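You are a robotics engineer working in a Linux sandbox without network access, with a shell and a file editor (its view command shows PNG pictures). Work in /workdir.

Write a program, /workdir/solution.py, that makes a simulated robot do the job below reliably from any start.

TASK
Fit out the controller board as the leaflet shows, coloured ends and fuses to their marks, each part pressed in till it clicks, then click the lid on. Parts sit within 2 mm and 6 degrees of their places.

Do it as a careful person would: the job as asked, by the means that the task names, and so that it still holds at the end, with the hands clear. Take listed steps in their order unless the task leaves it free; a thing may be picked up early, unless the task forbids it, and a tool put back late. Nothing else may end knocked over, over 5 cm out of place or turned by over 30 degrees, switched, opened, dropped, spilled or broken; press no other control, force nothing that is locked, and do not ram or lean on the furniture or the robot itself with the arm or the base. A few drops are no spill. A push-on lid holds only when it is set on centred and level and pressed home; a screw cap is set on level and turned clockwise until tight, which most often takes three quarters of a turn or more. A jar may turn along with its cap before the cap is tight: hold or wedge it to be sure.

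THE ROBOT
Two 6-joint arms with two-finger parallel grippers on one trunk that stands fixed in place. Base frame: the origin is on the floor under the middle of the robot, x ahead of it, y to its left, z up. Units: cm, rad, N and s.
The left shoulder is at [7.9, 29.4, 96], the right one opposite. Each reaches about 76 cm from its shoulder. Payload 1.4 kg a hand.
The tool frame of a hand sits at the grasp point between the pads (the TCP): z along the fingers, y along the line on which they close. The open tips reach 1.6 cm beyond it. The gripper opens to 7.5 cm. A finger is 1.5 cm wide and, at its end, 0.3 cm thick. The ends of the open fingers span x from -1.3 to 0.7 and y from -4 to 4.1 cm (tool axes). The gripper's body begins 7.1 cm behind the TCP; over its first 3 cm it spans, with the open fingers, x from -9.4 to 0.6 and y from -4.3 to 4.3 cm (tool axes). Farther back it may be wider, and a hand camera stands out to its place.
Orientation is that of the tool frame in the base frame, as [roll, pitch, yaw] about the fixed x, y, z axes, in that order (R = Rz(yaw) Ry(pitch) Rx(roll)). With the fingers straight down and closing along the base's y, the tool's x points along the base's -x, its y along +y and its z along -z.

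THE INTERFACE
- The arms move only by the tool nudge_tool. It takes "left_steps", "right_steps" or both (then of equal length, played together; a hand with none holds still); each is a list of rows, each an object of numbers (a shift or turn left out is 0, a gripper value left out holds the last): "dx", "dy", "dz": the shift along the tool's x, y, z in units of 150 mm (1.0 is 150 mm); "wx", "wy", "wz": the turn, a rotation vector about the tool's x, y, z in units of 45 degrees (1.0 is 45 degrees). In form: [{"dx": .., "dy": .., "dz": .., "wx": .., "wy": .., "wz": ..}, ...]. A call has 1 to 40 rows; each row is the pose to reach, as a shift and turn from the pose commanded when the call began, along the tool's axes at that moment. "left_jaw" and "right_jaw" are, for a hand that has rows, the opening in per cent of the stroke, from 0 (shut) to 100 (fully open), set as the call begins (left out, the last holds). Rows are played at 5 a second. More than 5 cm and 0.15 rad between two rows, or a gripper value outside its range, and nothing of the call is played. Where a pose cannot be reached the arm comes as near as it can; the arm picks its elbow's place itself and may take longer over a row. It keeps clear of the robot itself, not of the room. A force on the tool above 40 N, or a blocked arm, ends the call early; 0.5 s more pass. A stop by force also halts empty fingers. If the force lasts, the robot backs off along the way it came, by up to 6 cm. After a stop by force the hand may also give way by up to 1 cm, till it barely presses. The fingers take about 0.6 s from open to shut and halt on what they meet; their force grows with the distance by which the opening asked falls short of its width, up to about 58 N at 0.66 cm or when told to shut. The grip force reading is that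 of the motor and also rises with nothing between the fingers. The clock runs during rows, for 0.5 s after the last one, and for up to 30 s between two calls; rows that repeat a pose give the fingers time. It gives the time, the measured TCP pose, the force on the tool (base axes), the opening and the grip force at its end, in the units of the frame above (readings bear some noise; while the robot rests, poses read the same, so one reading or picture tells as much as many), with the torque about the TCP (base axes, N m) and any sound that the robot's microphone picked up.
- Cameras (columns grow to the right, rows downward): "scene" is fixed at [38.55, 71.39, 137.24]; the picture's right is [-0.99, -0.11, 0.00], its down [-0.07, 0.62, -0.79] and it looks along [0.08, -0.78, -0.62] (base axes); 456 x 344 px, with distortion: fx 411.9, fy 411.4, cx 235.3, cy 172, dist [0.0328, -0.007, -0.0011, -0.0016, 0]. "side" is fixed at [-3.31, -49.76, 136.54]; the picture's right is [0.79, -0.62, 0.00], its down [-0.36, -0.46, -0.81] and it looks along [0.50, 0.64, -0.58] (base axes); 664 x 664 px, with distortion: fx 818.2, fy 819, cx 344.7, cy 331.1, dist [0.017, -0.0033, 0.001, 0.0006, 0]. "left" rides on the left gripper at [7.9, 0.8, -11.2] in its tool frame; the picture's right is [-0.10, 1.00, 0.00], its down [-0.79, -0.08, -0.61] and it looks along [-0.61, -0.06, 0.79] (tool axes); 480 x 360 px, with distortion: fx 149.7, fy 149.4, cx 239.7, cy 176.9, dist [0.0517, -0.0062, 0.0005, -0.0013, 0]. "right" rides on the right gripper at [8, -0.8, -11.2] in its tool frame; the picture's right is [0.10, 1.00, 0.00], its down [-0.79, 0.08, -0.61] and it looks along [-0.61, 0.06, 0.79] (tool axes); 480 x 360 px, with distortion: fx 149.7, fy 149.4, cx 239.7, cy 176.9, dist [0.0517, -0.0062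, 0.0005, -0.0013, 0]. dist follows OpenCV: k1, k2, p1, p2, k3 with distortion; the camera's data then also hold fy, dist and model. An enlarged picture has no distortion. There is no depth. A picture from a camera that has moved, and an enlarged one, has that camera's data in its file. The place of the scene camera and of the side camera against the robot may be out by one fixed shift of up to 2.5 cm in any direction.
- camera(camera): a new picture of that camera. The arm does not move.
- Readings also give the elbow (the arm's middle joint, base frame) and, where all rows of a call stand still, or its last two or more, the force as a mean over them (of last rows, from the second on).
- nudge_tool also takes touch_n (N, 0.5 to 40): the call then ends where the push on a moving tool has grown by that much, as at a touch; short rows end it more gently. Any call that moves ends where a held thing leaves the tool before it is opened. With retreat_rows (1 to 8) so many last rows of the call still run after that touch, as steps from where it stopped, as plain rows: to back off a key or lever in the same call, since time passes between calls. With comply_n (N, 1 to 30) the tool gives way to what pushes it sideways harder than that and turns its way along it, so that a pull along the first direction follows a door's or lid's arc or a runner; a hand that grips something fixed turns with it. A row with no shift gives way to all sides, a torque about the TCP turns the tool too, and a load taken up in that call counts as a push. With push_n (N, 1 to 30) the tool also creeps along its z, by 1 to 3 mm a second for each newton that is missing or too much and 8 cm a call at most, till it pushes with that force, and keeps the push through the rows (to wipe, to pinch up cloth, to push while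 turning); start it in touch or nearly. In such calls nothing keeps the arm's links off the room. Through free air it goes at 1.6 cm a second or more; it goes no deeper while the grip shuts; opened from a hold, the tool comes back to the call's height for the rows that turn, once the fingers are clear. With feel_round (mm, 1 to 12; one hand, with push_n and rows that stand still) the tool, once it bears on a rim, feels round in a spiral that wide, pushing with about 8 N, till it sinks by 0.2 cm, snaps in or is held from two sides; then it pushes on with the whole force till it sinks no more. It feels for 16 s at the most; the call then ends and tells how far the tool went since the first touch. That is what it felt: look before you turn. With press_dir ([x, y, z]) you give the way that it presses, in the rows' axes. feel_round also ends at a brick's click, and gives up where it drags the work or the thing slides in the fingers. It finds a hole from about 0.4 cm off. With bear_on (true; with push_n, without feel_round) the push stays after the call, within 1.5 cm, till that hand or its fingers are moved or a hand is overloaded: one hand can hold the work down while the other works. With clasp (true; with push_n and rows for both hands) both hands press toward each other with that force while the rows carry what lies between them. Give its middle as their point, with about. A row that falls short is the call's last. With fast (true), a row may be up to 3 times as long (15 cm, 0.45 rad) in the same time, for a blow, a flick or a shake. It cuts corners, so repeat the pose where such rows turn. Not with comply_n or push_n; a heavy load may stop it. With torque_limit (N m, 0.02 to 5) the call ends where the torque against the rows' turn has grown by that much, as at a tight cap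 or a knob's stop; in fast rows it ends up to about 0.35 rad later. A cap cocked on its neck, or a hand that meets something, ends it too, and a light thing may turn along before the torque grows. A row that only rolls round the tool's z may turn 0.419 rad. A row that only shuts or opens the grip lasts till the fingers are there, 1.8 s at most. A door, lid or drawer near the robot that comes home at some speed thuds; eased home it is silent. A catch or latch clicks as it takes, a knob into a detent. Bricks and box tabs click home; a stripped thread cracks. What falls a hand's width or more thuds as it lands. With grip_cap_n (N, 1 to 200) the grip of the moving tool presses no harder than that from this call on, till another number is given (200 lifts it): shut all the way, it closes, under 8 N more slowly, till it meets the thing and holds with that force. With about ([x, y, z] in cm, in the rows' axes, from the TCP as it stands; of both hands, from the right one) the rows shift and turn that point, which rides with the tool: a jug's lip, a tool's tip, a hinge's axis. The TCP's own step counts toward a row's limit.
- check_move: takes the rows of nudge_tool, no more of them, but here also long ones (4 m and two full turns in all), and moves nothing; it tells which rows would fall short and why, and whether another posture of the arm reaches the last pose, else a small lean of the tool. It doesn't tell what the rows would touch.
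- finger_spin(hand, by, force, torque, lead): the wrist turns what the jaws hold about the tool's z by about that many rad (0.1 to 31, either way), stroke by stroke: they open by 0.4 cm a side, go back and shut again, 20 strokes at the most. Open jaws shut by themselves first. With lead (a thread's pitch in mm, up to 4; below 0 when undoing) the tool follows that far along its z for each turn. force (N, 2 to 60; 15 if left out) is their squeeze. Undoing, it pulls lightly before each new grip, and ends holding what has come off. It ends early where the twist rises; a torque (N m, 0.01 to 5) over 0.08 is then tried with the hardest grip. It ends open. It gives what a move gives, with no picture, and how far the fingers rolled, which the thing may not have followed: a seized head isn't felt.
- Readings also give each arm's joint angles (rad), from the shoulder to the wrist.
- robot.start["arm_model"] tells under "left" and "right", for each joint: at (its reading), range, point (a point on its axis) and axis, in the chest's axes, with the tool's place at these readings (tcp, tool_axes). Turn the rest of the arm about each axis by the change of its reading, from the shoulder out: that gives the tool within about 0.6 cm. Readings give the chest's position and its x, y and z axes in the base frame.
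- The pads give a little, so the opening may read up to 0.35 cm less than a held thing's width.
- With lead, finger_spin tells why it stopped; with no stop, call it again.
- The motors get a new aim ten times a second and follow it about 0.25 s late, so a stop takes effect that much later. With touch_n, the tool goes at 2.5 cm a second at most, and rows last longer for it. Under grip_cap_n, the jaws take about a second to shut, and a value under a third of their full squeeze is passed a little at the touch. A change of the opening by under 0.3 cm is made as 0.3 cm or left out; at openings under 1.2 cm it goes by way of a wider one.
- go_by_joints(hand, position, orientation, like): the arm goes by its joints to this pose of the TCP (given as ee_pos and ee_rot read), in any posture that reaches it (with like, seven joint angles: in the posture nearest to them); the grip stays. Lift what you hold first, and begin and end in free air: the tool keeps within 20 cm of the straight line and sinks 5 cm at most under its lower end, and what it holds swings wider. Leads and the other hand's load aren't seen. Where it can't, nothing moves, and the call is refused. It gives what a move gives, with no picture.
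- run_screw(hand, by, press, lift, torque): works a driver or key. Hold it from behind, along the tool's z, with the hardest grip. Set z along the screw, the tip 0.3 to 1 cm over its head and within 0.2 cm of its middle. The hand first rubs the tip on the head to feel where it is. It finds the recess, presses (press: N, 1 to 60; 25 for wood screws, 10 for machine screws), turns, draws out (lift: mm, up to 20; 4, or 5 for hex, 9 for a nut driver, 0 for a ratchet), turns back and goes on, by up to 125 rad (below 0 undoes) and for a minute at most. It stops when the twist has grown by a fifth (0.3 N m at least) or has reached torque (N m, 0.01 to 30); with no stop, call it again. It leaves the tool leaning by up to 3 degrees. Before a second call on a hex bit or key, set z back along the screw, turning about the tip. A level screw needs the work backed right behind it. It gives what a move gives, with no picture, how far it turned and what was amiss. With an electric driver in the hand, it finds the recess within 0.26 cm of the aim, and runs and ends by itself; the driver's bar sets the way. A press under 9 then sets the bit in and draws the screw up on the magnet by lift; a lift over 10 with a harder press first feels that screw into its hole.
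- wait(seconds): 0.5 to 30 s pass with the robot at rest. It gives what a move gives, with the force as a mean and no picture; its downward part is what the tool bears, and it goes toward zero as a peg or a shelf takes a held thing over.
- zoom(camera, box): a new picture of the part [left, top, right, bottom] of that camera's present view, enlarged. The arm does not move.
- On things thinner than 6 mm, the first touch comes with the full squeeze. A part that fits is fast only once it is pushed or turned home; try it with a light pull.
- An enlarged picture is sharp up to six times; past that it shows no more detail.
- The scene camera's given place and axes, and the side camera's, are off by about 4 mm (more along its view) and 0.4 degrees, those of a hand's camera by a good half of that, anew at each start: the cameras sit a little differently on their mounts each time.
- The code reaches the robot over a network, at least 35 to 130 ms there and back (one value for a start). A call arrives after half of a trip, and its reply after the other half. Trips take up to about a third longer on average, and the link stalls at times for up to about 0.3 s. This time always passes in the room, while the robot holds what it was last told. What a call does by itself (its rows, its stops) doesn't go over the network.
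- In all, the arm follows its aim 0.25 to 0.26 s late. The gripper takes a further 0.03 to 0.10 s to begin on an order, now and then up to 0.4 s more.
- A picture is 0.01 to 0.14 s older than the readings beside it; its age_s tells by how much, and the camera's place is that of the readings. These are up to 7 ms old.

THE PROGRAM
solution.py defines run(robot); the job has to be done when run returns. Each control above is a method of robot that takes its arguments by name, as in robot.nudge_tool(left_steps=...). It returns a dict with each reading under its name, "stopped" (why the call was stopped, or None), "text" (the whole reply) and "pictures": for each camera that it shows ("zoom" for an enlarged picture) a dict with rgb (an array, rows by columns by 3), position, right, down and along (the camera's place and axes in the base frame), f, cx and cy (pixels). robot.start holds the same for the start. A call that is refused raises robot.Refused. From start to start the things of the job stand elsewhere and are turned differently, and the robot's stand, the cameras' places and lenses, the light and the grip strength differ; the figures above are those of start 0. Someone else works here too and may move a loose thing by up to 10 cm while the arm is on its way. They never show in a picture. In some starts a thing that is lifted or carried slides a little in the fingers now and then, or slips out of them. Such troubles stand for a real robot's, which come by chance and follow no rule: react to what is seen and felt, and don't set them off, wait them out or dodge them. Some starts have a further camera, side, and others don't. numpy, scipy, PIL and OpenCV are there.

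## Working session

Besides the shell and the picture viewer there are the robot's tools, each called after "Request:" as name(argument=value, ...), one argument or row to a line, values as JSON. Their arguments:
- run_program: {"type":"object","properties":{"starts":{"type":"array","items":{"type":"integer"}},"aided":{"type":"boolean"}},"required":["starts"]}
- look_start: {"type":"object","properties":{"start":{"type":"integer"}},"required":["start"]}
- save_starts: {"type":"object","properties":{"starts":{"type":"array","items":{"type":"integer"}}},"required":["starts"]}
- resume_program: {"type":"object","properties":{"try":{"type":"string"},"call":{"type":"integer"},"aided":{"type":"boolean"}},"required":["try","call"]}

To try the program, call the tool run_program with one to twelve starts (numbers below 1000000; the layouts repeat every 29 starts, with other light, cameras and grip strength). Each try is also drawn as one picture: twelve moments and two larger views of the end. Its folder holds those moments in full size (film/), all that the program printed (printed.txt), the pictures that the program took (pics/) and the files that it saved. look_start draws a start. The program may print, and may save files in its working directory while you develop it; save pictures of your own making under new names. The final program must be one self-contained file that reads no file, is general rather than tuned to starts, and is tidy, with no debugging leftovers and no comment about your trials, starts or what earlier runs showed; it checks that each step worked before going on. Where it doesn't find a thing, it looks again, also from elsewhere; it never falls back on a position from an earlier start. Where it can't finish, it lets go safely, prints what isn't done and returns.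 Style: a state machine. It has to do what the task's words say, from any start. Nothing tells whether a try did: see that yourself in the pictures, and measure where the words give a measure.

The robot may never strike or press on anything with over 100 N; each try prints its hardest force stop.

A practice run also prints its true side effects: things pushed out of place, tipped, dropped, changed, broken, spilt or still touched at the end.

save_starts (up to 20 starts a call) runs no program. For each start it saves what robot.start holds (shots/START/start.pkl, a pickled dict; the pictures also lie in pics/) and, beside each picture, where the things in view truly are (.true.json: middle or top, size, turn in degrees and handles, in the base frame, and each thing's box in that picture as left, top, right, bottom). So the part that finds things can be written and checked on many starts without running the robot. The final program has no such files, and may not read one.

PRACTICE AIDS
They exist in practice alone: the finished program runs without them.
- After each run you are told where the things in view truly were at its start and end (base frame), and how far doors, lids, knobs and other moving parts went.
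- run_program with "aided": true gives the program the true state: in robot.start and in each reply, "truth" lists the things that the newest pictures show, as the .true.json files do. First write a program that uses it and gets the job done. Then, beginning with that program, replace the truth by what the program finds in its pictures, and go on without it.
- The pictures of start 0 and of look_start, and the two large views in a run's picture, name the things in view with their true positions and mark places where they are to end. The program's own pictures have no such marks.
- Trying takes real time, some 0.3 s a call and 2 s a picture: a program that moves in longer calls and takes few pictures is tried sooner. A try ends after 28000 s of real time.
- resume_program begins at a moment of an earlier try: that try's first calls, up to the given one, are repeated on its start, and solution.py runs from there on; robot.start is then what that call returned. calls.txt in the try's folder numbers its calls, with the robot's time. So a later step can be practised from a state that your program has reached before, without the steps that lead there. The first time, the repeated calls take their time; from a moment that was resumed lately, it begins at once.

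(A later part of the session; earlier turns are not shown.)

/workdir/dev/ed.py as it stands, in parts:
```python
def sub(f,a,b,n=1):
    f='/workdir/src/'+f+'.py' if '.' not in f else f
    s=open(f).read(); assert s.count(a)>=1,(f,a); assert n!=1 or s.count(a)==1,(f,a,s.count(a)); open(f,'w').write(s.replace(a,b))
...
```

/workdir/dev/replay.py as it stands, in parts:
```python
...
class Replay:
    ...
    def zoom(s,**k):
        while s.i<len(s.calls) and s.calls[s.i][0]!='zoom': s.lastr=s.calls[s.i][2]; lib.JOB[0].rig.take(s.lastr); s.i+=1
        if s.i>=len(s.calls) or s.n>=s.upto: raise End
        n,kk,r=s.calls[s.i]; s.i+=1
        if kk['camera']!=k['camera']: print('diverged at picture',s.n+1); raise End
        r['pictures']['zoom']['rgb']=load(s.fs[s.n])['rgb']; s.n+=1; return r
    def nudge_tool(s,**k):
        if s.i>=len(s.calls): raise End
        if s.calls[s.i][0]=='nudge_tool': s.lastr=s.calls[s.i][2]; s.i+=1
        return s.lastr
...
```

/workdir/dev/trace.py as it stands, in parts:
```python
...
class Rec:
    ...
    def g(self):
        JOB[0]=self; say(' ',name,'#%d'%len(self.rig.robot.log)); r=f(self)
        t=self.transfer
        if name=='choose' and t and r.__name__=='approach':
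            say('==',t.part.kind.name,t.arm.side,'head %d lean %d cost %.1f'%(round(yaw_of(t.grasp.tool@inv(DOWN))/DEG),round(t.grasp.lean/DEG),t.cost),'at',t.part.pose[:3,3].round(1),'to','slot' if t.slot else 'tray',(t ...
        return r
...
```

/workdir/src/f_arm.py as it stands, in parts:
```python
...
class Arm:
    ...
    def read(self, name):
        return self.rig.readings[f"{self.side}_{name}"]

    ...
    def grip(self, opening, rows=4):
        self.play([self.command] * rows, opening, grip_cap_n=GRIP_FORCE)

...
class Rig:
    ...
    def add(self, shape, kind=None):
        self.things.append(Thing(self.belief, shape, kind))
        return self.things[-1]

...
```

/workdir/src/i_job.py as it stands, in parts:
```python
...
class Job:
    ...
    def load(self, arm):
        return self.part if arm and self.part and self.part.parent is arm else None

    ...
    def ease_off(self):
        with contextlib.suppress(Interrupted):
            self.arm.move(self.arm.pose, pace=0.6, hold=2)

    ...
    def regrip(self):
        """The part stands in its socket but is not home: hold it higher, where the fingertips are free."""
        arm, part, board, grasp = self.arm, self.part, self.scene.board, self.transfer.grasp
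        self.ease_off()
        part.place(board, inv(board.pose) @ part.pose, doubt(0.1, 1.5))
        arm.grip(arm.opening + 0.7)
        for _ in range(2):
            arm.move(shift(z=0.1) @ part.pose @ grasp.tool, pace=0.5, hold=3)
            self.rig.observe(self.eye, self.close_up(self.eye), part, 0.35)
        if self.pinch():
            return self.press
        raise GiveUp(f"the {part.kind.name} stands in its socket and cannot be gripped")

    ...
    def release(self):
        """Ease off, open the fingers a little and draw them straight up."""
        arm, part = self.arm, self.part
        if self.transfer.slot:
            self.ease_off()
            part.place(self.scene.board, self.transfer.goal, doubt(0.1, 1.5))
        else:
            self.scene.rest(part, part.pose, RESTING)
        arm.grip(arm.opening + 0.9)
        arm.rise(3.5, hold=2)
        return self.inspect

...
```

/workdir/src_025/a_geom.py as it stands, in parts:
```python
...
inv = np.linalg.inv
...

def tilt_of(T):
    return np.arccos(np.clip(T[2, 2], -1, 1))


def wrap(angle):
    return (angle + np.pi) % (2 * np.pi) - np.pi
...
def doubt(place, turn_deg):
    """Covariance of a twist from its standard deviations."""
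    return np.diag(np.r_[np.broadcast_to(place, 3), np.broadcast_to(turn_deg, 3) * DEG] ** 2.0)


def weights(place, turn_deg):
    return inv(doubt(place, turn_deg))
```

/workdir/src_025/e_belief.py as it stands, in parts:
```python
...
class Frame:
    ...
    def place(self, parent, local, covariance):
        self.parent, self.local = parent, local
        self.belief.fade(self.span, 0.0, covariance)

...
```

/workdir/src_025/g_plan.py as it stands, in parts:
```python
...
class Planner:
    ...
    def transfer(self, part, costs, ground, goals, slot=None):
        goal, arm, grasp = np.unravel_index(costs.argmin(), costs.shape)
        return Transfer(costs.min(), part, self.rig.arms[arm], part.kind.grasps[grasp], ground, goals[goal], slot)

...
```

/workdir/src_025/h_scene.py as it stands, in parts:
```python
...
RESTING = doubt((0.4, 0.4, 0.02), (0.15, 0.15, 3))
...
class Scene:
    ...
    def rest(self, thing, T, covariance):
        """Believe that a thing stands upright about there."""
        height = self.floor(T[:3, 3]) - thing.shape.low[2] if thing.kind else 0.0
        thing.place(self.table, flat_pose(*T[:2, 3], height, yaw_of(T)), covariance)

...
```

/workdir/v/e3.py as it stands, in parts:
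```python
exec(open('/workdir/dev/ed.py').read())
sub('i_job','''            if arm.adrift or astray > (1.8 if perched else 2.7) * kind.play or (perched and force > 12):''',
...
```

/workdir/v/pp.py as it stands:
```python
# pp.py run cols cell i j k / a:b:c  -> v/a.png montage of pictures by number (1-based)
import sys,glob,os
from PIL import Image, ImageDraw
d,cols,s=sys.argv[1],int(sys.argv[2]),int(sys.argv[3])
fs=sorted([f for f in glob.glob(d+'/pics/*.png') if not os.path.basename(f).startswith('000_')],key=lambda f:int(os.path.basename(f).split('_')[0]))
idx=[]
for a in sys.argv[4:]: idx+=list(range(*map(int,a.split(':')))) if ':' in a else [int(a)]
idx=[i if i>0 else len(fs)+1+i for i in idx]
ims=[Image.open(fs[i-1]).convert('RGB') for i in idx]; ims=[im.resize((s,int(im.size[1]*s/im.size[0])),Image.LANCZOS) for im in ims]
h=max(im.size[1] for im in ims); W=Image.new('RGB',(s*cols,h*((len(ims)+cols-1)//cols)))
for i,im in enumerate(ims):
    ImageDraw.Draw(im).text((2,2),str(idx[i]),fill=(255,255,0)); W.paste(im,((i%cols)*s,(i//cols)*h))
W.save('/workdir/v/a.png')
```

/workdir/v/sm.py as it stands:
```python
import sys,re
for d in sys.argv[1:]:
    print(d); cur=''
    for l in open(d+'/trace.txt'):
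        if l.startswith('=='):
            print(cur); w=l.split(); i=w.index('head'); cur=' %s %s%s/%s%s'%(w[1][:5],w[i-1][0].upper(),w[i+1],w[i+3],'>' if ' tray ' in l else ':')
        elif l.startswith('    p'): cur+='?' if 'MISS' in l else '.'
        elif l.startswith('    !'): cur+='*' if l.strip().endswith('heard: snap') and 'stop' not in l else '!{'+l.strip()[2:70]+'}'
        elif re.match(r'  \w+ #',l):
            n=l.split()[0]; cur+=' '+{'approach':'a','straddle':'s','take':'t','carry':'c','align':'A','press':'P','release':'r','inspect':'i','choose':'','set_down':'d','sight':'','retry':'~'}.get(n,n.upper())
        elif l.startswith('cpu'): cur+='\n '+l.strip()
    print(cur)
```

View /workdir/v/a.png

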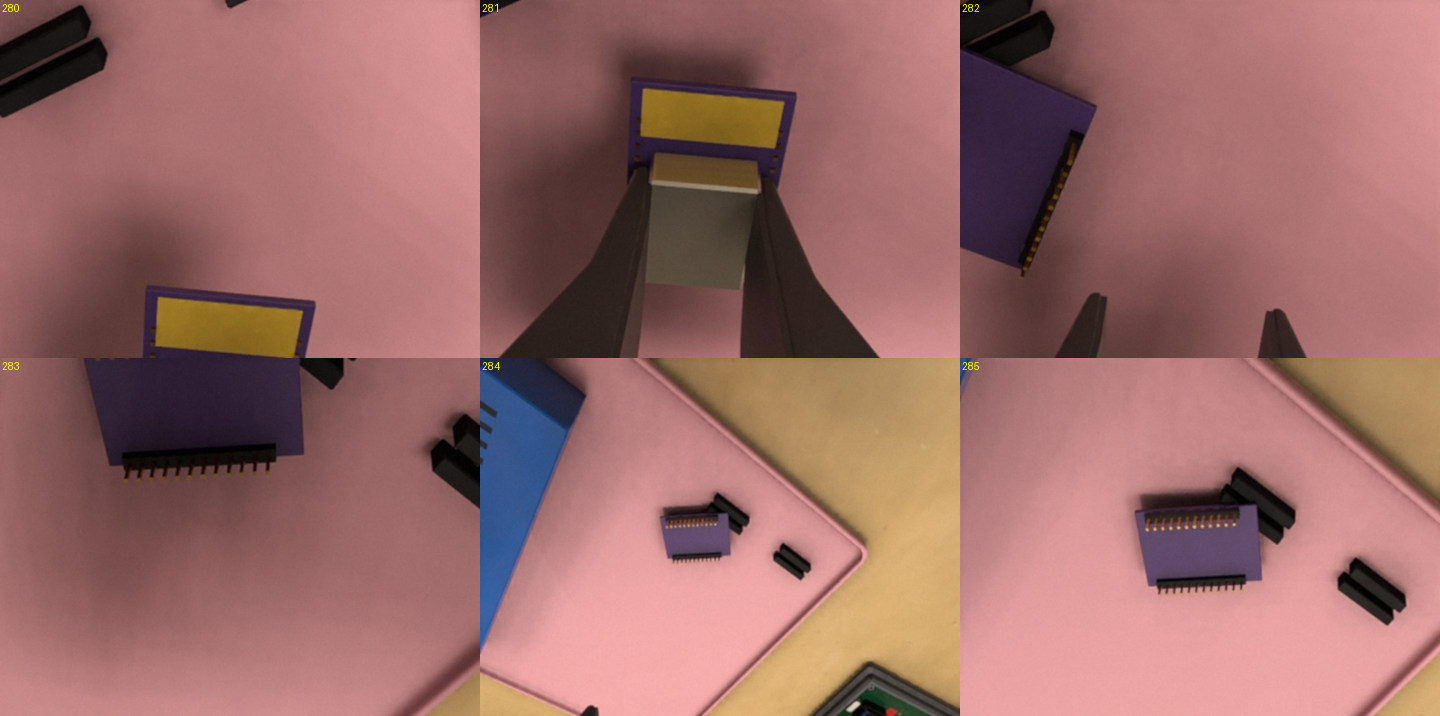

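```bash
cd /workdir && cat v/t23.py; python3 v/t23.py runs/028_start185 643 657; sed -n 644,658p runs/028_start185/calls.txt | cut -c1-200
```

```text
import sys; sys.path.insert(0,'/workdir/dev')
from lib import *
np.set_printoptions(precision=3)
U=np.r_[15.0,15,15,np.full(3,np.pi/4)]
def rd(r,s): return pose(Rotation.from_euler('xyz',r[s+'_ee_rot']).as_matrix(),r[s+'_ee_pos'])
d=sys.argv[1]; a,b=int(sys.argv[2]),int(sys.argv[3])
start,calls=pickle.load(open(d+'/rec.pkl','rb'))
cmd={s:rd(start,s) for s in('left','right')}
tm={int(l.split()[0]):l.split()[1] for l in open(d+'/calls.txt') if l[0].isdigit()}
for i,(n,k,r) in enumerate(calls):
    if n=='nudge_tool':
        s='left' if 'left_steps' in k else 'right'; rows=k[s+'_steps']
        T=cmd[s]@twisted(np.array([rows[-1][x] for x in("dx","dy","dz","wx","wy","wz")])*U); cmd[s]=rd(r,s) if r['stopped'] else T
        if a<=i<b: print(i,tm.get(i+1),'move',len(rows),'cmd',T[:3,3],'read-cmd',rd(r,s)[:3,3]-T[:3,3],(rotation_vector(rd(r,s)@inv(T))/DEG).round(2),np.array(r[s+'_joint angles'])[TURNING])
    elif n=='zoom' and a<=i<b:
        s=k['camera']; P=picture_pose(r['pictures']['zoom'])@inv(inv(rd(start,s))@picture_pose(start['pictures'][s])); T=cmd[s]
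        print(i,tm.get(i+1),'   zoom',' '*28,'read-cmd',P[:3,3]-T[:3,3],(rotation_vector(P@inv(T))/DEG).round(2),r['pictures']['zoom'].get('age_s'))
643 1093.3    zoom                              read-cmd [-0.039 -0.064 -0.344] [ 0.18 -0.06 -0.06] 0.042
644 1097.0 move 15 cmd [41.157 -9.619 83.366] read-cmd [-0.117  0.259 -0.016] [ 0.62 -0.19  0.74] [0.506 0.649 1.536 0.878 1.714 0.901]
645 1097.0    zoom                              read-cmd [-0.09   0.327 -0.033] [ 0.75 -0.19  0.77] 0.046
646 1098.8 move 6 cmd [41.287 -9.508 78.363] read-cmd [-0.127  0.058  0.237] [-0.    0.17 -0.29] [0.503 0.733 1.599 0.731 1.712 0.901]
647 1099.0    zoom                              read-cmd [-0.091  0.124  0.201] [ 0.04  0.2  -0.26] 0.04
648 1100.7 move 5 cmd [41.358 -9.609 77.7  ] read-cmd [-0.118  0.149  0.14 ] [0.32 0.25 0.1 ] [0.503 0.745 1.607 0.705 1.716 0.901]
649 1102.5 move 6 cmd [41.358 -9.609 77.25 ] read-cmd [-0.028  0.089  0.18 ] [0.21 0.42 0.07] [0.501 0.761 1.602 0.702 1.716 0.901]
650 1103.8 move 4 cmd [41.358 -9.609 77.1  ] read-cmd [-0.018  0.139  0.24 ] [0.26 0.27 0.09] [0.501 0.761 1.604 0.696 1.716 0.901]
651 1105.2 move 4 cmd [41.358 -9.609 76.95 ] read-cmd [-0.048  0.139  0.27 ] [0.21 0.42 0.07] [0.503 0.763 1.606 0.695 1.717 0.901]
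652 1106.6 move 4 cmd [41.358 -9.609 76.8  ] read-cmd [-0.038  0.109  0.39 ] [0.21 0.42 0.07] [0.503 0.764 1.606 0.693 1.717 0.901]
653 1112.8 move 4 cmd [41.358 -9.609 76.8  ] read-cmd [0.012 0.079 0.17 ] [ 0.27  0.15 -0.02] [0.501 0.766 1.614 0.679 1.716 0.901]
654 1114.9 move 8 cmd [41.334 -9.55  80.656] read-cmd [-0.044  0.1   -0.196] [ 0.03 -0.06  0.11] [0.503 0.698 1.574 0.785 1.716 0.901]
655 1115.0    zoom                              read-cmd [-0.006  0.13  -0.235] [0.15 0.   0.12] 0.033
656 1119.4 move 18 cmd [40.665 -9.275 85.562] read-cmd [-0.105 -0.265 -0.232] [-0.55  0.28 -0.63] [ 0.548  0.445  1.791  0.571  1.573 -0.108]
644 1093.3 s zoom
645 1097.0 s nudge_tool
646 1097.0 s zoom
647 1098.8 s nudge_tool
648 1099.0 s zoom
649 1100.7 s nudge_tool
650 1102.5 s nudge_tool
651 1103.8 s nudge_tool
652 1105.2 s nudge_tool
653 1106.6 s nudge_tool
654 1112.8 s nudge_tool
655 1114.9 s nudge_tool
656 1115.0 s zoom
657 1119.4 s nudge_tool
658 1119.5 s zoom
```

```bash
cd /workdir && cat src/b_shapes1.py src/d_kin.py
```

```text
# Every thing's origin is under its middle.  Its front (red end, screws, gold end) is -y.
CARD = 0.9
TRAY_FLOOR = 0.4
DRIVER_SOCKETS = [(3.2 * i, 3.8) for i in range(-2, 3)]
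FUSE_SOCKETS = {"red": (-6.4, -0.2), "blue": (-2.8, -0.2)}
TERMINAL_SOCKETS = [(-6.4, -4.0), (-2.8, -4.0)]
RELAY_SOCKET = (1.4, -2.2)
RADIO_SOCKET = (6.0, -2.0)


def board_shape():
    solids = [block("slate", 0, 0, 19.75, 13.75, 0, 0.65, "none"), mark("grey", 0, 0, 19.75, 13.75, 0.7),
              *walls("slate", 0, 0, 18.92, 12.92, 0.4, 0.7, 1.265), *coping("grey", 18.12, 12.12, 0.4, 0.22, 1.265, 1.59),
              *walls("slate", 0, 0, 18.13, 12.13, 0.01, CARD, 1.59), block("laminate", 0, 0, 18.7, 12.7, 0.1, CARD, "none")]
    for x, y in DRIVER_SOCKETS:
        solids += [mark("red", x, 2.0, 2.2, 0.81, CARD), block("metal", x, y, 0.55, 0.55, CARD, 1.5, "none"),
                   block("metal", x, 5.55, 1.19, 0.5, CARD, 1.48, "none"), block("white", x, 5.55, 1.2, 0.51, 1.48, 1.49)]
        solids += [block("black", x + s * 0.635, y, 0.43, 2.27, CARD, 1.68) for s in (-1, 1)]
    for paint, (x, y) in FUSE_SOCKETS.items():
        solids += [mark(paint, x, -0.39, 3.01, 2.19, CARD), block("black", x, y, 2.14, 0.77, CARD, 1.7)]
    for x, y in TERMINAL_SOCKETS:
        solids += walls("green", x, y, 2.33, 1.15, 0.12, 0.8, 1.88)
    x, y = RADIO_SOCKET
    solids += [mark("yellow", x, -4.8, 2.6, 0.81, CARD), block("black", x, y, 1.2, 1.2, CARD, 1.02),
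               block("black", *RELAY_SOCKET, 1.61, 1.93, CARD, 1.68)]
    solids += [block("black", x + s * 1.14, y, 0.43, 3.32, CARD, 1.66) for s in (-1, 1)]
    return Shape(solids, 7)


def pin_rows(half_gap, count):
    solids = []
    for x in (-half_gap, half_gap):
        solids.append(block("black", x, 0, 0.23, count * 0.254 + 0.015, 0.6, 0.86))
        solids += [block("pins", x, (i - (count - 1) / 2) * 0.254, 0.064, 0.064, 0, 0.6, "none") for i in range(count)]
    return solids


def driver_shape():
    solids = [block("black", 0, 0, 1.51, 2.05, 0.86, 1.02), block("red", 0, -0.762, 1.08, 0.48, 1.02, 1.39),
              block("fins", 0, 0.3, 1.07, 1.39, 1.02, 1.3)]
    solids += [block("fins", 0.24 * i, 0.3, 0.113, 1.395, 1.02, 2.4) for i in range(-2, 3)]
    return Shape(solids + pin_rows(0.635, 8), 4)


def fuse_solids(paint):
    return [block(paint, 0, 0, 1.9, 0.515, 1.77, 1.9), block(paint, 0, 0, 1.83, 0.385, 0.72, 1.77),
            *(block("metal", x, 0, 0.52, 0.08, 0, 0.72, "none") for x in (-0.47, 0.47))]


def holder_solids():
    return [block("black", 0, y, 2.375, 0.38, -0.06, 0.69) for y in (-0.32, 0.32)]


def terminal_shape():
    solids = [block("green", 0, -0.11, 2.065, 1.385, 0.82, 2.025, bevel=0.065), block("green", 0, 0, 1.885, 0.7, 0, 0.82, bevel=0.02),
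              block("green", 0, -0.28, 0.28, 0.56, 0, 0.82)]
    return Shape(solids + [mark("black", (i - 1.5) * 0.505, 0.087, 0.35, 0.434, 2.025) for i in range(4)], 4)


def relay_shape():
    blades = [block("metal", x, y, 0.08, 0.5, 0, 0.6, "none") for x in (-0.6, 0.6) for y in (-0.5, 0.5)]
    return Shape([block("yellow", 0, 0, 1.8, 2.3, 0.6, 2.8, bevel=0.1), *blades], 4)


def radio_shape():
    solids = [block("purple", 0, -0.1, 2.585, 3.975, 0.83, 1.01), mark("gold", 0, -1.555, 2.23, 0.92, 1.01),
              block("metal", 0, 0.4, 1.735, 2.34, 1.01, 1.8, "all")]
    return Shape(solids + pin_rows(1.143, 12), 4)


def lid_shape():
    vents = [mark("black", s * (4.5 + 0.8 * i), 0, 0.266, 8.02, 4.34) for s in (-1, 1) for i in range(6)]
    return Shape([block("navy", 0, 0, 19.74, 13.78, 0, 4.22, "all", 0.03), block("lid", 0, 0, 19.74, 13.78, 4.22, 4.25, bevel=0.03),
                  block("black", 0, 0, 5.0, 5.0, 4.25, 6.33, bevel=0.15), *vents], 7, 4.5)


def tray_shape():
    return Shape([block("pink", 0, 0, 32.5, 26.0, 0, TRAY_FLOOR), *walls("pink", 0, 0, 32.5, 26.0, 0.4, TRAY_FLOOR, 1.1)], 8)


def finger_shape(opening):
    """Both fingers in the tool's axes, from their sections: z, rear x, front x, inner and outer y."""
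    sections = [(1.48, -0.28, 0.45, 0.0, 0.36), (1.08, -0.8, 0.68, 0.0, 0.385), (-1.32, -2.47, 0.8, 0.0, 0.75),
                (-2.6, -3.98, 0.94, 0.16, 1.16), (-7.1, -9.0, 1.3, 0.3, 2.8)]
    solids = [block("finger", -4.4, 0, 10.0, 8.6, -10.1, -7.1, "none")]
    for sign in (-1, 1):
        for near, far in zip(sections, sections[1:]):
            corners = [(cut[1 + i], sign * (opening / 2 + cut[3 + j]), cut[0])
                       for i in (0, 1) for j in (0, 1) for cut in (far, near)]
            solids.append(("finger", corners, "outline" if far[0] > -3 else "none", 0.0))
    return Shape(solids, 5)


# ----------------------------------------------------------------------------- kinematics

TURNING = [0, 1, 3, 4, 5, 6]
BULGES = np.array([(8.3, 0, -11.7), (-4.4, 0, -24.0), (-4.4, 0, -16.6), (-3.1, 0, -6.3), (0, 0, 0)])
BULGE_RADII = np.array([1.2, 5.5, 5.8, 6.0, 1.8])
TRUNK_EDGE = (11.2, -5.6)
SHOULDER_MIDDLE, SHOULDER_RADIUS = (0, 0, 3.7), 7.4


def between_hands(A, B):
    """The room between two hands whose tools have these poses."""
    return (norm(apply(A, BULGES)[:, None] - apply(B, BULGES), axis=-1) - BULGE_RADII[:, None] - BULGE_RADII).min()


class Chain:
    """The six turning joints of an arm: base, shoulder, elbow, wrist pitch, wrist yaw, roll."""

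    def __init__(self, start, side):
        model = start["arm_model"][side]
        chest = pose(np.array(start["chest axes"]).T, start["chest position"])
        self.at = np.array(model["at"])[TURNING]
        self.range = np.array(model["range"])[TURNING]
        self.points = apply(chest, np.array(model["point"])[TURNING])
        axes = np.array(model["axis"])[TURNING] @ chest[:3, :3].T
        self.axes = axes / norm(axes, axis=1)[:, None]
        u, _, vt = np.linalg.svd(np.array(model["tool_axes"]).T)
        self.tool = chest @ pose(u @ vt, model["tcp"])
        self.base, self.reserve = self.points[0], 1.15
        along = np.linalg.lstsq(np.c_[self.axes[4], -self.axes[5]], self.points[5] - self.points[4], rcond=None)[0]
        wrist = self.points[5] + along[1] * self.axes[5]
        self.wrist = apply(inv(self.tool), wrist)
        ahead = np.cross(self.axes[1], (0, 0, 1))
        self.heading = np.arctan2(ahead[1], ahead[0])
        joints = (np.array([*self.points[1:4], wrist]) - self.base) @ (ahead + (0, 0, 1j))
        self.shoulder, self.links = joints[0], np.diff(joints)
        self.pointing = self.tool[:3, 2] @ (ahead + (0, 0, 1j))

    def forward(self, q):
        """The tool's pose, and per joint the twist of the tool (its own axes) for a unit turn."""
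        T, lines = np.eye(4), []
        for point, axis, angle in zip(self.points, self.axes, q - self.at):
            lines.append((apply(T, point), T[:3, :3] @ axis))
            turn = rotation(axis * angle)
            T = T @ pose(turn, point - turn @ point)
        T = T @ self.tool
        points, axes = np.array(lines).transpose(1, 0, 2)
        return T, np.c_[np.cross(axes, T[:3, 3] - points) @ T[:3, :3], axes @ T[:3, :3]].T

    def inverse(self, T):
        """Joint angles (elbow up) for poses of the tool, and the reach (cm) left to spare."""
        R = T[..., :3, :3]
        wrist = R @ self.wrist + T[..., :3, 3] - self.base
        heading = np.arctan2(wrist[..., 1], wrist[..., 0])
        zero = np.zeros_like(heading)
        ahead = np.stack([np.cos(heading), np.sin(heading), zero], -1)
        side = np.stack([-np.sin(heading), np.cos(heading), zero], -1)
        pointing = (R[..., 2] * ahead).sum(-1) + 1j * R[..., 2, 2]
        pitch = np.angle(pointing / self.pointing)
        goal = (norm(wrist[..., :2], axis=-1) + 1j * wrist[..., 2]
                - self.links[2] * np.exp(1j * pitch) - self.shoulder)
        upper, fore, far = abs(self.links[0]), abs(self.links[1]), abs(goal)
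        rise = np.arccos(np.clip((upper ** 2 + far ** 2 - fore ** 2) / (2 * upper * far), -1, 1))
        elbow = upper * np.exp(1j * (np.angle(goal) + rise))
        first, second = np.angle(elbow / self.links[0]), np.angle((goal - elbow) / self.links[1])
        now, then = (side[..., None] * R).sum(-2), self.axes[1] @ self.tool[:3, :3]
        yaw = np.arcsin(np.clip(now[..., 2], -1, 1)) - np.arcsin(then[2])
        roll = np.arctan2(now[..., 0], now[..., 1]) - np.arctan2(then[0], then[1])
        yaw_sense = np.sign(np.cross(self.axes[4], self.tool[:3, 2]) @ self.axes[1])
        change = np.stack([wrap(heading - self.heading) * np.sign(self.axes[0, 2]), -first,
                           wrap(first - second), wrap(second - pitch), yaw * yaw_sense,
                           roll * np.sign(self.axes[5] @ self.tool[:3, 2])], -1)
        return self.at + change, upper + fore - far

    def joints(self, T):
        """The inverse for one pose, polished so that forward gives that pose back."""
        q = self.inverse(T)[0]
        for _ in range(2):
            here, rates = self.forward(q)
            scale = np.array([1, 1, 1, 25, 25, 25])
            rates = rates * scale[:, None]
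            q = q + np.linalg.solve(rates.T @ rates + 0.3 * np.eye(6), rates.T @ (scale * twist_of(inv(here) @ T)))
        return q

    def slack(self, T, offsets):
        """Room that poses leave to the arm's limits, to the trunk and to the shoulder, in cm or tenths of a rad."""
        q, spare = self.inverse(T)
        to_ends = np.minimum(q - offsets - self.range[:, 0], self.range[:, 1] - q + offsets).min(-1)
        bulges = BULGES @ T[..., :3, :3].swapaxes(-1, -2) + T[..., None, :3, 3] - self.base
        to_body = np.minimum(norm((bulges[..., ::2] - TRUNK_EDGE).clip(0), axis=-1),
                             norm(bulges - SHOULDER_MIDDLE, axis=-1) - SHOULDER_RADIUS) - BULGE_RADII
        return np.min([spare + 0.8 - self.reserve, 10 * to_ends, to_body.min(-1)], 0)

    def beware(self, T):
        """A nearly straight elbow makes friction read as a great force, so after a stop there it is kept more bent."""
        self.reserve += 0.3 * (self.inverse(T)[1] < self.reserve + 0.6)

    def bent(self, T):
        """The pose, leant a little and then drawn in, as far as it takes to keep the elbow from straightening."""
        inward = (self.base - apply(T, self.wrist)) * (1, 1, 0)
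        inward /= norm(inward)
        short = max(0.0, self.reserve - self.inverse(T)[1])
        lean = min(short, 1.3)
        tip = apply(T, (0, 0, 2.5))
        return shift(*tip + (short - lean) * inward) @ spin(*np.cross((0, 0, lean / norm(self.wrist)), inward)) @ shift(*-tip) @ T
```

```bash
cd /workdir && cat > v/t80.py <<'E'
import sys,pickle,glob,numpy as np
d=sys.argv[1]
start,calls=pickle.load(open(d+'/rec.pkl','rb'))
for i in range(int(sys.argv[2]),int(sys.argv[3])):
    n,k,r=calls[i]
    if n=='nudge_tool':
        s='left' if 'left_steps' in k else 'right'
        print(i,{a:b for a,b in k.items() if 'steps' not in a},r['time'],r[s+'_ee_pos'],r.get(s+'_mean force'),r[s+'_wrist_force'],r[s+'_torque'],r[s+'_grip_width'],r[s+'_gripper_force'],r.get('heard'))
E
python3 v/t80.py runs/028_start185 640 658
cat > v/t81.py <<'E'
import sys,pickle,glob,numpy as np,collections
out=[]
for d in sorted(glob.glob('runs/02[578]_*')):
    try: start,calls=pickle.load(open(d+'/rec.pkl','rb'))
    except: continue
    t=0;w={'left':7.5,'right':7.5};g={'left':0,'right':0}
    for i,(n,k,r) in enumerate(calls):
        if n=='nudge_tool':
            s='left' if 'left_steps' in k else 'right'
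            if 'grip_cap_n' in k and k[s+'_jaw']>0: out.append((round(r['time']-t,1),d,i,w[s],g[s],r[s+'_grip_width']))
            w[s]=r[s+'_grip_width']; g[s]=r[s+'_gripper_force']
        if 'time' in r: t=r['time']
print(collections.Counter(round(o[0]) for o in out))
for o in sorted(out)[-10:]: print(o)
E
python3 v/t81.py
```

```text
641 {'grip_cap_n': 40, 'right_jaw': 0.0} 1091.9 [40.65, -16.51, 77.05] [-1.7, -1.35, 2.37] [-2.8, -2.7, 2.7] [0.06, 0.03, 0.03] 1.72 35.0 None
642 {} 1093.2 [40.59, -16.61, 78.41] None [0.7, 0.7, -2.7] [0.02, -0.05, -0.05] 1.72 34.4 None
644 {} 1097.0 [41.04, -9.36, 83.35] [-5.26, -3.5, 0.15] [-5.1, -3.1, 0.0] [0.03, 0.0, 0.01] 1.68 33.9 None
646 {} 1098.8 [41.16, -9.45, 78.6] [-0.3, -0.11, 2.04] [-0.4, 0.8, 2.3] [0.0, 0.04, -0.02] 1.68 34.3 None
648 {} 1100.7 [41.24, -9.46, 77.84] [-2.4, -0.91, 1.97] [-5.1, -2.4, 1.6] [0.05, 0.04, 0.02] 1.68 33.6 None
649 {} 1102.5 [41.33, -9.52, 77.43] [-3.02, -1.26, 1.92] [-2.7, -0.7, 1.1] [0.03, 0.07, 0.03] 1.68 33.6 None
650 {} 1103.8 [41.34, -9.47, 77.34] [-0.27, 0.01, 2.2] [-0.5, -0.7, 2.6] [0.02, 0.07, -0.04] 1.68 34.1 None
651 {} 1105.2 [41.31, -9.47, 77.22] [-0.26, -0.24, 4.46] [0.3, 0.3, 3.9] [0.08, 0.04, -0.01] 1.68 33.5 None
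652 {} 1106.6 [41.32, -9.5, 77.19] [-1.75, -1.06, 6.71] [-2.5, -0.8, 6.4] [0.03, 0.06, 0.01] 1.68 33.8 None
653 {'grip_cap_n': 40, 'right_jaw': 34.4} 1112.8 [41.37, -9.53, 76.97] [-0.51, 0.05, 2.23] [-1.0, 0.1, 2.0] [0.0, 0.1, 0.0] 2.6 0.4 None
654 {} 1114.9 [41.29, -9.45, 80.46] [1.0, 0.75, -2.41] [1.3, 1.0, -2.7] [0.06, 0.0, 0.03] 2.58 0.1 None
656 {'right_jaw': 100.0} 1119.4 [40.56, -9.54, 85.33] [5.15, 2.54, -0.82] [5.4, 2.7, -1.1] [-0.01, 0.03, -0.05] 7.5 0.0 None
Counter({2: 528, 1: 74, 3: 1, 6: 1})
(2.5, 'runs/028_start154', 277, 0.4, 44.9, 1.32)
(2.5, 'runs/028_start154', 412, 1.72, 35.2, 2.64)
(2.5, 'runs/028_start179', 426, 1.31, 34.2, 2.21)
(2.5, 'runs/028_start179', 622, 1.7, 35.9, 2.6)
(2.5, 'runs/028_start179', 677, 4.97, 41.4, 5.86)
(2.5, 'runs/028_start183', 420, 1.71, 35.8, 2.62)
(2.5, 'runs/028_start186', 419, 1.72, 34.2, 2.63)
(2.5, 'runs/028_start193', 499, 1.72, 35.3, 2.62)
(2.8, 'runs/028_start154', 159, 1.0, 36.9, 1.88)
(6.2, 'runs/028_start185', 653, 1.68, 33.8, 2.6)
```

```bash
cd /workdir && cp solution.py solution_028.py && rm -rf src_028 && cp -r src src_028 && cat > solution.py <<'E'
def run(robot):
    r=robot.nudge_tool(right_steps=[{"dx":0.0}]*4,right_jaw=34.4,grip_cap_n=40)
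    print(r['text'])
    robot.zoom(camera='right',box=[170,110,310,215])
E
```

```text
(no output)
```

Request:
resume_program(
  try="028_start185",
  call=653,
)

```text
start 185: the program ran to its end; ended at 1113 s after 2 calls; force stops 0; side effects: cb radio is still touched; picture: runs/029_start185/film.png
truly, at the start (base frame, cm): controller board middle [49.4, 11.9, 75.0], turned -174.0 degrees; motor driver middle [56.3, -6.5, 75.6], turned -90.0 degrees; motor driver middle [56.3, -11.5, 75.6], turned -90.0 degrees; motor driver middle [56.3, -16.5, 75.6], turned -90.0 degrees; motor driver middle [51.5, -6.5, 75.6], turned -90.0 degrees; motor driver middle [51.5, -11.5, 75.6], turned -90.0 degrees; red blade fuse middle [37.3, -6.5, 75.4], turned -90.0 degrees; blue blade fuse middle [37.3, -11.5, 75.4], turned -90.0 degrees; terminal block middle [46.2, -6.5, 75.4], turned -90.0 degrees; terminal block middle [46.2, -11.5, 75.4], turned -90.0 degrees; plug-in relay middle [50.8, -16.5, 75.8], turned -90.0 degrees; radio module middle [40.7, -16.5, 75.3], turned -90.0 degrees; fan lid middle [46.8, -27.5, 77.5], turned 0.0 degrees; folded teal t-shirt middle [44.1, -48.5, 77.1], turned -89.0 degrees; purple t-shirt middle [40.8, 35.9, 77.9], its own corners (two of the hem, then the upper outer ends) [[44.0, 40.0, 74.5], [41.5, 35.1, 74.5], [29.6, 34.8, 74.5], [36.9, 38.4, 74.5]], the middle of its top edge [38.4, 36.7, 81.3], 16% lying open; folded teal t-shirt middle [45.0, -49.2, 75.0], turned -91.0 degrees
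truly, at the end (base frame, cm): controller board middle [49.3, 11.9, 75.0], turned -174.0 degrees; motor driver middle [43.3, 7.5, 76.4], turned -174.0 degrees; motor driver middle [46.5, 7.8, 76.4], turned -174.0 degrees; motor driver middle [49.7, 8.1, 76.4], turned -174.0 degrees; motor driver middle [52.9, 8.4, 76.4], turned -174.0 degrees; motor driver middle [56.1, 8.7, 76.4], turned -174.0 degrees; red blade fuse middle [55.7, 12.7, 76.1], turned 6.0 degrees; blue blade fuse middle [52.1, 12.3, 76.1], turned 6.0 degrees; terminal block middle [55.3, 16.6, 76.1], turned -174.0 degrees; terminal block middle [51.7, 16.2, 76.1], turned -174.0 degrees; plug-in relay middle [47.7, 13.9, 76.6], turned 5.0 degrees; radio module middle [41.5, -9.4, 75.3], turned -120.0 degrees; fan lid middle [46.8, -27.5, 77.5], turned 0.0 degrees; antistatic tray middle [46.8, -19.2, 74.6], turned -90.0 degrees; purple t-shirt middle [40.8, 35.9, 77.9], its own corners (two of the hem, then the upper outer ends) [[44.0, 40.0, 74.5], [41.5, 35.1, 74.5], [29.6, 34.8, 74.5], [36.9, 38.4, 74.5]], the middle of its top edge [38.4, 36.7, 81.3], 16% lying open; laundry basket middle [40.8, 37.0, 77.5], turned -90.0 degrees
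time: 1112.8
left_ee_pos: [25.43, 33.55, 96.98]
left_ee_rot: [-3.12, 0.0, 3.034]
left_wrist_force: [0.6, -1.1, -0.7]
left_mean force: [0.67, -0.25, -0.24]
left_torque: [0.03, -0.01, 0.02]
left_grip_width: 3.13
left_gripper_force: 0.1
left_joint angles: [-0.143, -0.117, 0.0, 1.976, 1.288, 1.55, -0.251]
left_elbow: [4.91, 29.79, 122.19]
right_ee_pos: [41.35, -9.54, 76.93]
right_ee_rot: [-3.115, 0.166, 2.738]
right_wrist_force: [-1.6, 0.1, 2.0]
right_mean force: [-0.55, 0.07, 2.3]
right_torque: [0.02, 0.08, -0.03]
right_grip_width: 2.6
right_gripper_force: 0.9
right_joint angles: [0.501, 0.766, 0.0, 1.614, 0.679, 1.716, 0.901]
right_elbow: [23.8, -20.31, 115.02]
right joints allow a turn about the tool's z of: [1.047, -3.142]
chest position: [-0.0, 0.0, 96.0]
chest axes: [[1.0, 0.0, 0.0], [0.0, 1.0, 0.0], [0.0, 0.0, 1.0]]
```

```bash
cd /workdir && cat > solution.py <<'E'
def run(robot):
    r=robot.nudge_tool(right_steps=[{"dx":0.0}]*4,right_jaw=34.4,grip_cap_n=40)
    robot.zoom(camera='right',box=[185,120,295,202])
    for i in range(5):
        r=robot.nudge_tool(right_steps=[{"dz":-0.7/15,"dx":0.12/15}]*2)
        print(r['time'],r['right_grip_width'],r['right_gripper_force'],r['right_ee_pos'])
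        robot.zoom(camera='right',box=[185,120,295,202])
E
```

```text
(no output)
```

Request:
resume_program(
  try="028_start185",
  call=653,
)

```text
start 185: the program ran to its end; ended at 1118 s after 12 calls; force stops 0; side effects: cb radio is still touched; picture: runs/030_start185/film.png
truly, at the start (base frame, cm): controller board middle [49.4, 11.9, 75.0], turned -174.0 degrees; motor driver middle [56.3, -6.5, 75.6], turned -90.0 degrees; motor driver middle [56.3, -11.5, 75.6], turned -90.0 degrees; motor driver middle [56.3, -16.5, 75.6], turned -90.0 degrees; motor driver middle [51.5, -6.5, 75.6], turned -90.0 degrees; motor driver middle [51.5, -11.5, 75.6], turned -90.0 degrees; red blade fuse middle [37.3, -6.5, 75.4], turned -90.0 degrees; blue blade fuse middle [37.3, -11.5, 75.4], turned -90.0 degrees; terminal block middle [46.2, -6.5, 75.4], turned -90.0 degrees; terminal block middle [46.2, -11.5, 75.4], turned -90.0 degrees; plug-in relay middle [50.8, -16.5, 75.8], turned -90.0 degrees; radio module middle [40.7, -16.5, 75.3], turned -90.0 degrees; fan lid middle [46.8, -27.5, 77.5], turned 0.0 degrees; folded teal t-shirt middle [44.1, -48.5, 77.1], turned -89.0 degrees; purple t-shirt middle [40.8, 35.9, 77.9], its own corners (two of the hem, then the upper outer ends) [[44.0, 40.0, 74.5], [41.5, 35.1, 74.5], [29.6, 34.8, 74.5], [36.9, 38.4, 74.5]], the middle of its top edge [38.4, 36.7, 81.3], 16% lying open; folded teal t-shirt middle [45.0, -49.2, 75.0], turned -91.0 degrees
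truly, at the end (base frame, cm): controller board middle [49.3, 11.9, 75.0], turned -174.0 degrees; motor driver middle [43.3, 7.5, 76.4], turned -174.0 degrees; motor driver middle [46.5, 7.8, 76.4], turned -174.0 degrees; motor driver middle [49.7, 8.1, 76.4], turned -174.0 degrees; motor driver middle [52.9, 8.4, 76.4], turned -174.0 degrees; motor driver middle [56.1, 8.7, 76.4], turned -174.0 degrees; red blade fuse middle [55.7, 12.7, 76.1], turned 6.0 degrees; blue blade fuse middle [52.1, 12.3, 76.1], turned 6.0 degrees; terminal block middle [55.3, 16.6, 76.1], turned -174.0 degrees; terminal block middle [51.7, 16.2, 76.1], turned -174.0 degrees; plug-in relay middle [47.7, 13.9, 76.6], turned 5.0 degrees; radio module middle [40.4, -9.0, 78.3], turned -120.0 degrees; fan lid middle [46.8, -27.5, 77.5], turned 0.0 degrees; antistatic tray middle [46.8, -19.2, 74.6], turned -90.0 degrees; purple t-shirt middle [40.8, 35.9, 77.9], its own corners (two of the hem, then the upper outer ends) [[44.0, 40.0, 74.5], [41.5, 35.1, 74.5], [29.6, 34.8, 74.5], [36.9, 38.4, 74.5]], the middle of its top edge [38.4, 36.7, 81.3], 16% lying open; laundry basket middle [40.8, 37.0, 77.5], turned -90.0 degrees
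1113.8 2.6 0.7 [41.26, -9.41, 77.25]
1114.8 2.6 0.6 [40.92, -9.29, 77.88]
1115.9 2.6 1.1 [40.71, -9.18, 78.55]
1117.0 2.6 0.3 [40.4, -9.08, 79.25]
1118.0 2.6 0.1 [40.18, -9.01, 79.99]
```

```bash
cd /workdir && python3 v/pp.py runs/030_start185 3 400 -6 -5 -4 -3 -2 -1
```

```text
(no output)
```

View /workdir/v/a.png

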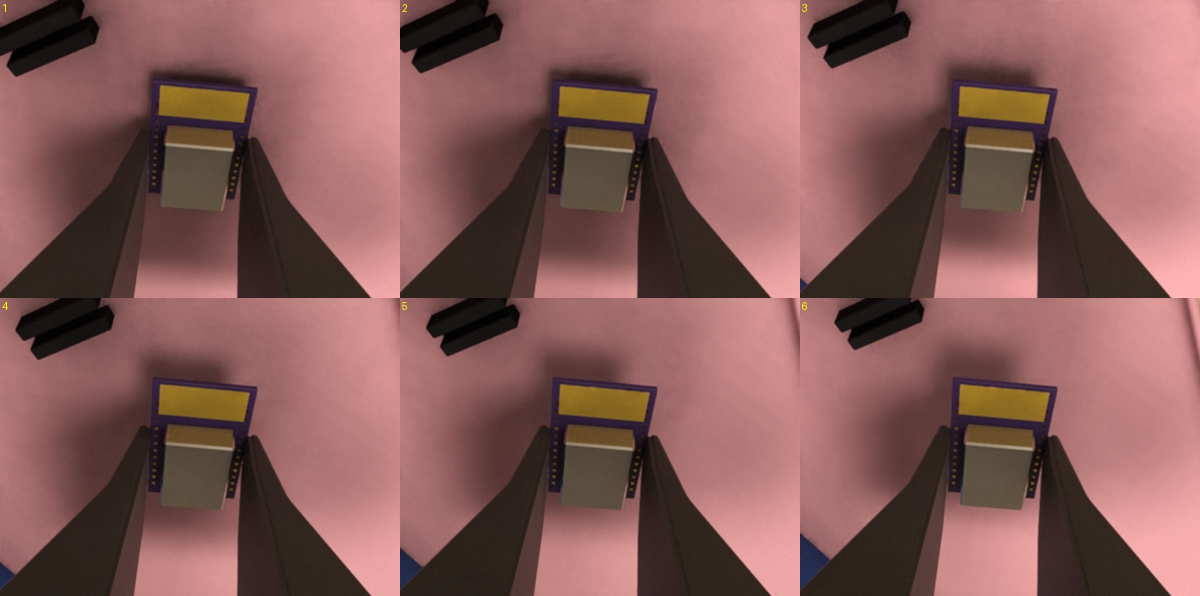

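```bash
cd /workdir && cat dev/ed.py && python3 - <<'E'
exec(open('dev/ed.py').read())
sub('i_job','''        if self.transfer.slot:
            self.ease_off()
            part.place(self.scene.board, self.transfer.goal, doubt(0.1, 1.5))
        else:
            self.scene.rest(part, part.pose, RESTING)
        arm.grip(arm.opening + 0.9)
''','''        self.ease_off()
        if self.transfer.slot:
            part.place(self.scene.board, self.transfer.goal, doubt(0.1, 1.5))
        else:
            self.scene.rest(part, part.pose, RESTING)
        arm.grip(arm.opening + (0.9 if self.transfer.slot else 1.3))
''')
E
cat v/odd.sh; v/odd.sh runs/028_* | cut -c1-200
```

```text
def sub(f,a,b,n=1):
    f='/workdir/src/'+f+'.py' if '.' not in f else f
    s=open(f).read(); assert s.count(a)>=1,(f,a); assert n!=1 or s.count(a)==1,(f,a,s.count(a)); open(f,'w').write(s.replace(a,b))
def cut(f,a,b,new):
    f='/workdir/src/'+f+'.py' if '.' not in f else f
    s=open(f).read(); i=s.index(a); j=s.index(b,i) if b else len(s); open(f,'w').write(s[:i]+new+s[j:])
#!/bin/bash
# only the unusual lines of the summaries
python3 v/sm.py "$@" | grep -E "^runs|~|!|FORGET|REGRIP|PUT_BACK|RECOVER|LOSE|[a-z.] SURVEY|a\. $|SURVEY\.*\?| c \?" | grep -v "CALIBRATE.. SURVEY\.* SEARCH" | cut -c1-260
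runs/028_start154
 lid R90/30: a? FORGET SURVEY........ SEARCH 
 lid R90/30: a. s... t. c ??..  c . A.... P....*. r i.  FINISH
runs/028_start171
 motor R180/20: a. s... t. c . A.. P.... ~. . A.. P.?..*? r i. 
 red L180/10: a. s.... t. c . A.... P.... ~. . A.. P....*. r i. 
 lid R0/25: a. s... t. c!{529 stopped in row 11 (right hand): the held thing left the tool; th} RECOVER LOSE FORGET SURVEY........ SEARCH 
runs/028_start179
 motor L90/20: a? FORGET SEARCH. 
 termi L180/30: a. s... t. c . A... P..... ~. . A.. P....*. r i. 
runs/028_start183
 lid R90/30: a? FORGET SURVEY........ SEARCH 
 lid R90/30: a. s... t? c ??..  c . A.... P....*. r i.  FINISH
runs/028_start185
 motor L90/20: a. s... t. c . A.... P.... ~. . A...... P....*. r i. 
 relay L180/20: a. s... t. c . A.. P... ~. . A...... P.......*. r i. 
 radio R90/10> a. s... t. c d. r i?? LOSE FORGET SEARCH????????????  SURVEY...... SEARCH????????????????????  PUT_BACK  FINISH
runs/028_start186
 termi L90/10: a? FORGET SEARCH. 
runs/028_start193
 motor L90/30: a. s... t. c . A.. P.... ~. . A.... P....*. r i. 
 radio L0/15: a? FORGET SEARCH. 
runs/028_start194
runs/028_start197
 motor L-90/5: a. s... t. c . A.. P.... ~. . A.? P....*? r i. 
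 relay L-90/30: a. s... t. c . A.. P.... ~. . A.... P......*. r i. 
runs/028_start199
 motor R90/25> a? FORGET SEARCH. 
 termi L0/30: a. s.... t. c . A?. P.... ~. . A?. P....*. r i. 
runs/028_start200
runs/028_start206
 lid R90/35: a? FORGET SURVEY........ SEARCH 
 lid R90/35: a. s... t? c ??..  c . A....... P....*. r i.  FINISH
```

```bash
cd /workdir && python3 - <<'E'
exec(open('dev/ed.py').read())
sub('a_geom','''def tilt_of(T):
    return np.arccos(np.clip(T[2, 2], -1, 1))


''','')
sub('a_geom','''def weights(place, turn_deg):
    return inv(doubt(place, turn_deg))


''','')
E
cat >> dev/lib.py <<'E'

def tilt_of(T): return np.arccos(np.clip(T[2, 2], -1, 1))
def weights(place, turn_deg): return inv(doubt(place, turn_deg))
E
./mk.sh && python3 - <<'E'
import ast,re,collections
s=open('/workdir/solution.py').read()
t=ast.parse(s)
names=set()
for n in ast.walk(t):
    if isinstance(n,(ast.FunctionDef,ast.ClassDef)): names.add(n.name)
    if isinstance(n,ast.Name) and isinstance(n.ctx,ast.Store): names.add(n.id)
    if isinstance(n,ast.Attribute) and isinstance(n.ctx,ast.Store): names.add(n.attr)
    if isinstance(n,ast.arg): names.add(n.arg)
for n in sorted(names):
    if len(re.findall(r'\b'+n+r'\b',s))<2: print(n)
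print(max(len(l) for l in s.split('\n')), len(s.split('\n')))
E
cat src/b_shapes0.py; ./mk.sh trace
```

```text
134 1798
# ----------------------------------------------------------------------------- shapes

PAINTS = {
    "unknown": (128, 128, 128), "black": (30, 28, 27), "finger": (36, 33, 30), "grey": (85, 83, 82),
    "white": (205, 195, 180), "metal": (140, 130, 120), "red": (160, 35, 35), "blue": (40, 80, 160),
    "fins": (22, 32, 105), "yellow": (185, 150, 45), "gold": (170, 140, 65), "pins": (115, 65, 35),
    "laminate": (35, 68, 38), "green": (45, 115, 58), "purple": (52, 38, 70), "pink": (178, 125, 126),
    "lid": (38, 76, 140), "navy": (35, 43, 68), "wood": (172, 139, 94), "slate": (48, 45, 42),
}
PAINT_NAMES = list(PAINTS)
UNKNOWN = PAINT_NAMES.index("unknown")
DARK = [PAINT_NAMES.index(name) for name in ("black", "finger")]
NEUTRAL = DARK + [PAINT_NAMES.index(name) for name in ("grey", "slate", "navy", "white", "metal")]

CORNER_SIGNS = np.array(list(itertools.product((-1, 1), repeat=3)))
FACE_CORNERS = np.array([np.flatnonzero(CORNER_SIGNS[:, axis] == sign) for axis in range(3) for sign in (-1, 1)])
EDGE_CORNERS = np.array([(a, b) for a in range(8) for b in range(a) if bin(a ^ b).count("1") == 1])
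EDGE_FACES = np.array([[f for f in range(6) if set(edge) <= set(FACE_CORNERS[f])] for edge in EDGE_CORNERS])


def block(paint, x, y, width, depth, foot, top, edges="outline", bevel=0.0):
    """An upright box.  edges tells which of them are followed: "all", "outline" or "none"."""
    size = np.array([width, depth, top - foot])
    return paint, (x, y, (foot + top) / 2) + CORNER_SIGNS * size / 2, edges, bevel


def mark(paint, x, y, width, depth, level):
    """A printed rectangle."""
    return block(paint, x, y, width, depth, level - 0.05, level + 0.002)


def walls(paint, x, y, width, depth, thick, foot, top, edges="outline"):
    return ([block(paint, x + s * (width - thick) / 2, y, thick, depth, foot, top, edges) for s in (-1, 1)]
            + [block(paint, x, y + s * (depth - thick) / 2, width - 2 * thick, thick, foot, top, edges) for s in (-1, 1)])


def coping(paint, width, depth, thick, ridge, foot, top):
    """The top of four walls around that room, sloping outward from a ridge."""
    solids = []
    for axis, sign in itertools.product((0, 1), (-1, 1)):
        corners = [(*np.roll((sign, end), axis) * (np.array([width, depth]) / 2 + outer * wide), level)
                   for outer in (0, 1) for end in (-1, 1) for wide, level in ((thick, foot), (ridge, top))]
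        solids.append((paint, corners, "outline", 0.0))
    return solids


class Shape:
    """A rigid thing made of six-sided solids.  Its edges are sampled at a spacing (px),
    and only where the stripes on both sides are wider than finest (px)."""

    def __init__(self, solids, spacing=5.0, finest=2.4):
        self.spacing, self.finest = spacing, finest
        self.paints = np.array([PAINT_NAMES.index(s[0]) for s in solids])
        self.corners = np.array([s[1] for s in solids], float)
        self.tracked = np.array([[s[2] != "none"] for s in solids])
        self.creased = np.array([s[2] == "all" for s in solids])
        self.bevels = np.array([s[3] for s in solids])
        faces = self.corners[:, FACE_CORNERS]
        normals = np.cross(faces[:, :, 3] - faces[:, :, 0], faces[:, :, 2] - faces[:, :, 1])
        outward = faces.mean(2) - self.corners.mean(1)[:, None]
        self.normals = normals * (np.sign((normals * outward).sum(-1)) / norm(normals, axis=-1))[..., None]
        self.offsets = (self.normals * faces.mean(2)).sum(-1)
        self.low, self.high = self.corners.min((0, 1)), self.corners.max((0, 1))

    def edge_points(self, solid, edge, part, eye=None):
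        """Points along edges; given an eye, drawn in to where it sees the outline of a bevel."""
        ends = self.corners[solid[:, None], EDGE_CORNERS[edge]]
        points = ends[:, 0] + part[:, None] * (ends[:, 1] - ends[:, 0])
        if eye is None:
            return points
        normals = self.normals[solid[:, None], EDGE_FACES[edge]]
        squarest = abs((normals * (points - eye)[:, None]).sum(-1)).argmax(1)
        return points - self.bevels[solid, None] * normals[np.arange(len(solid)), squarest]
```

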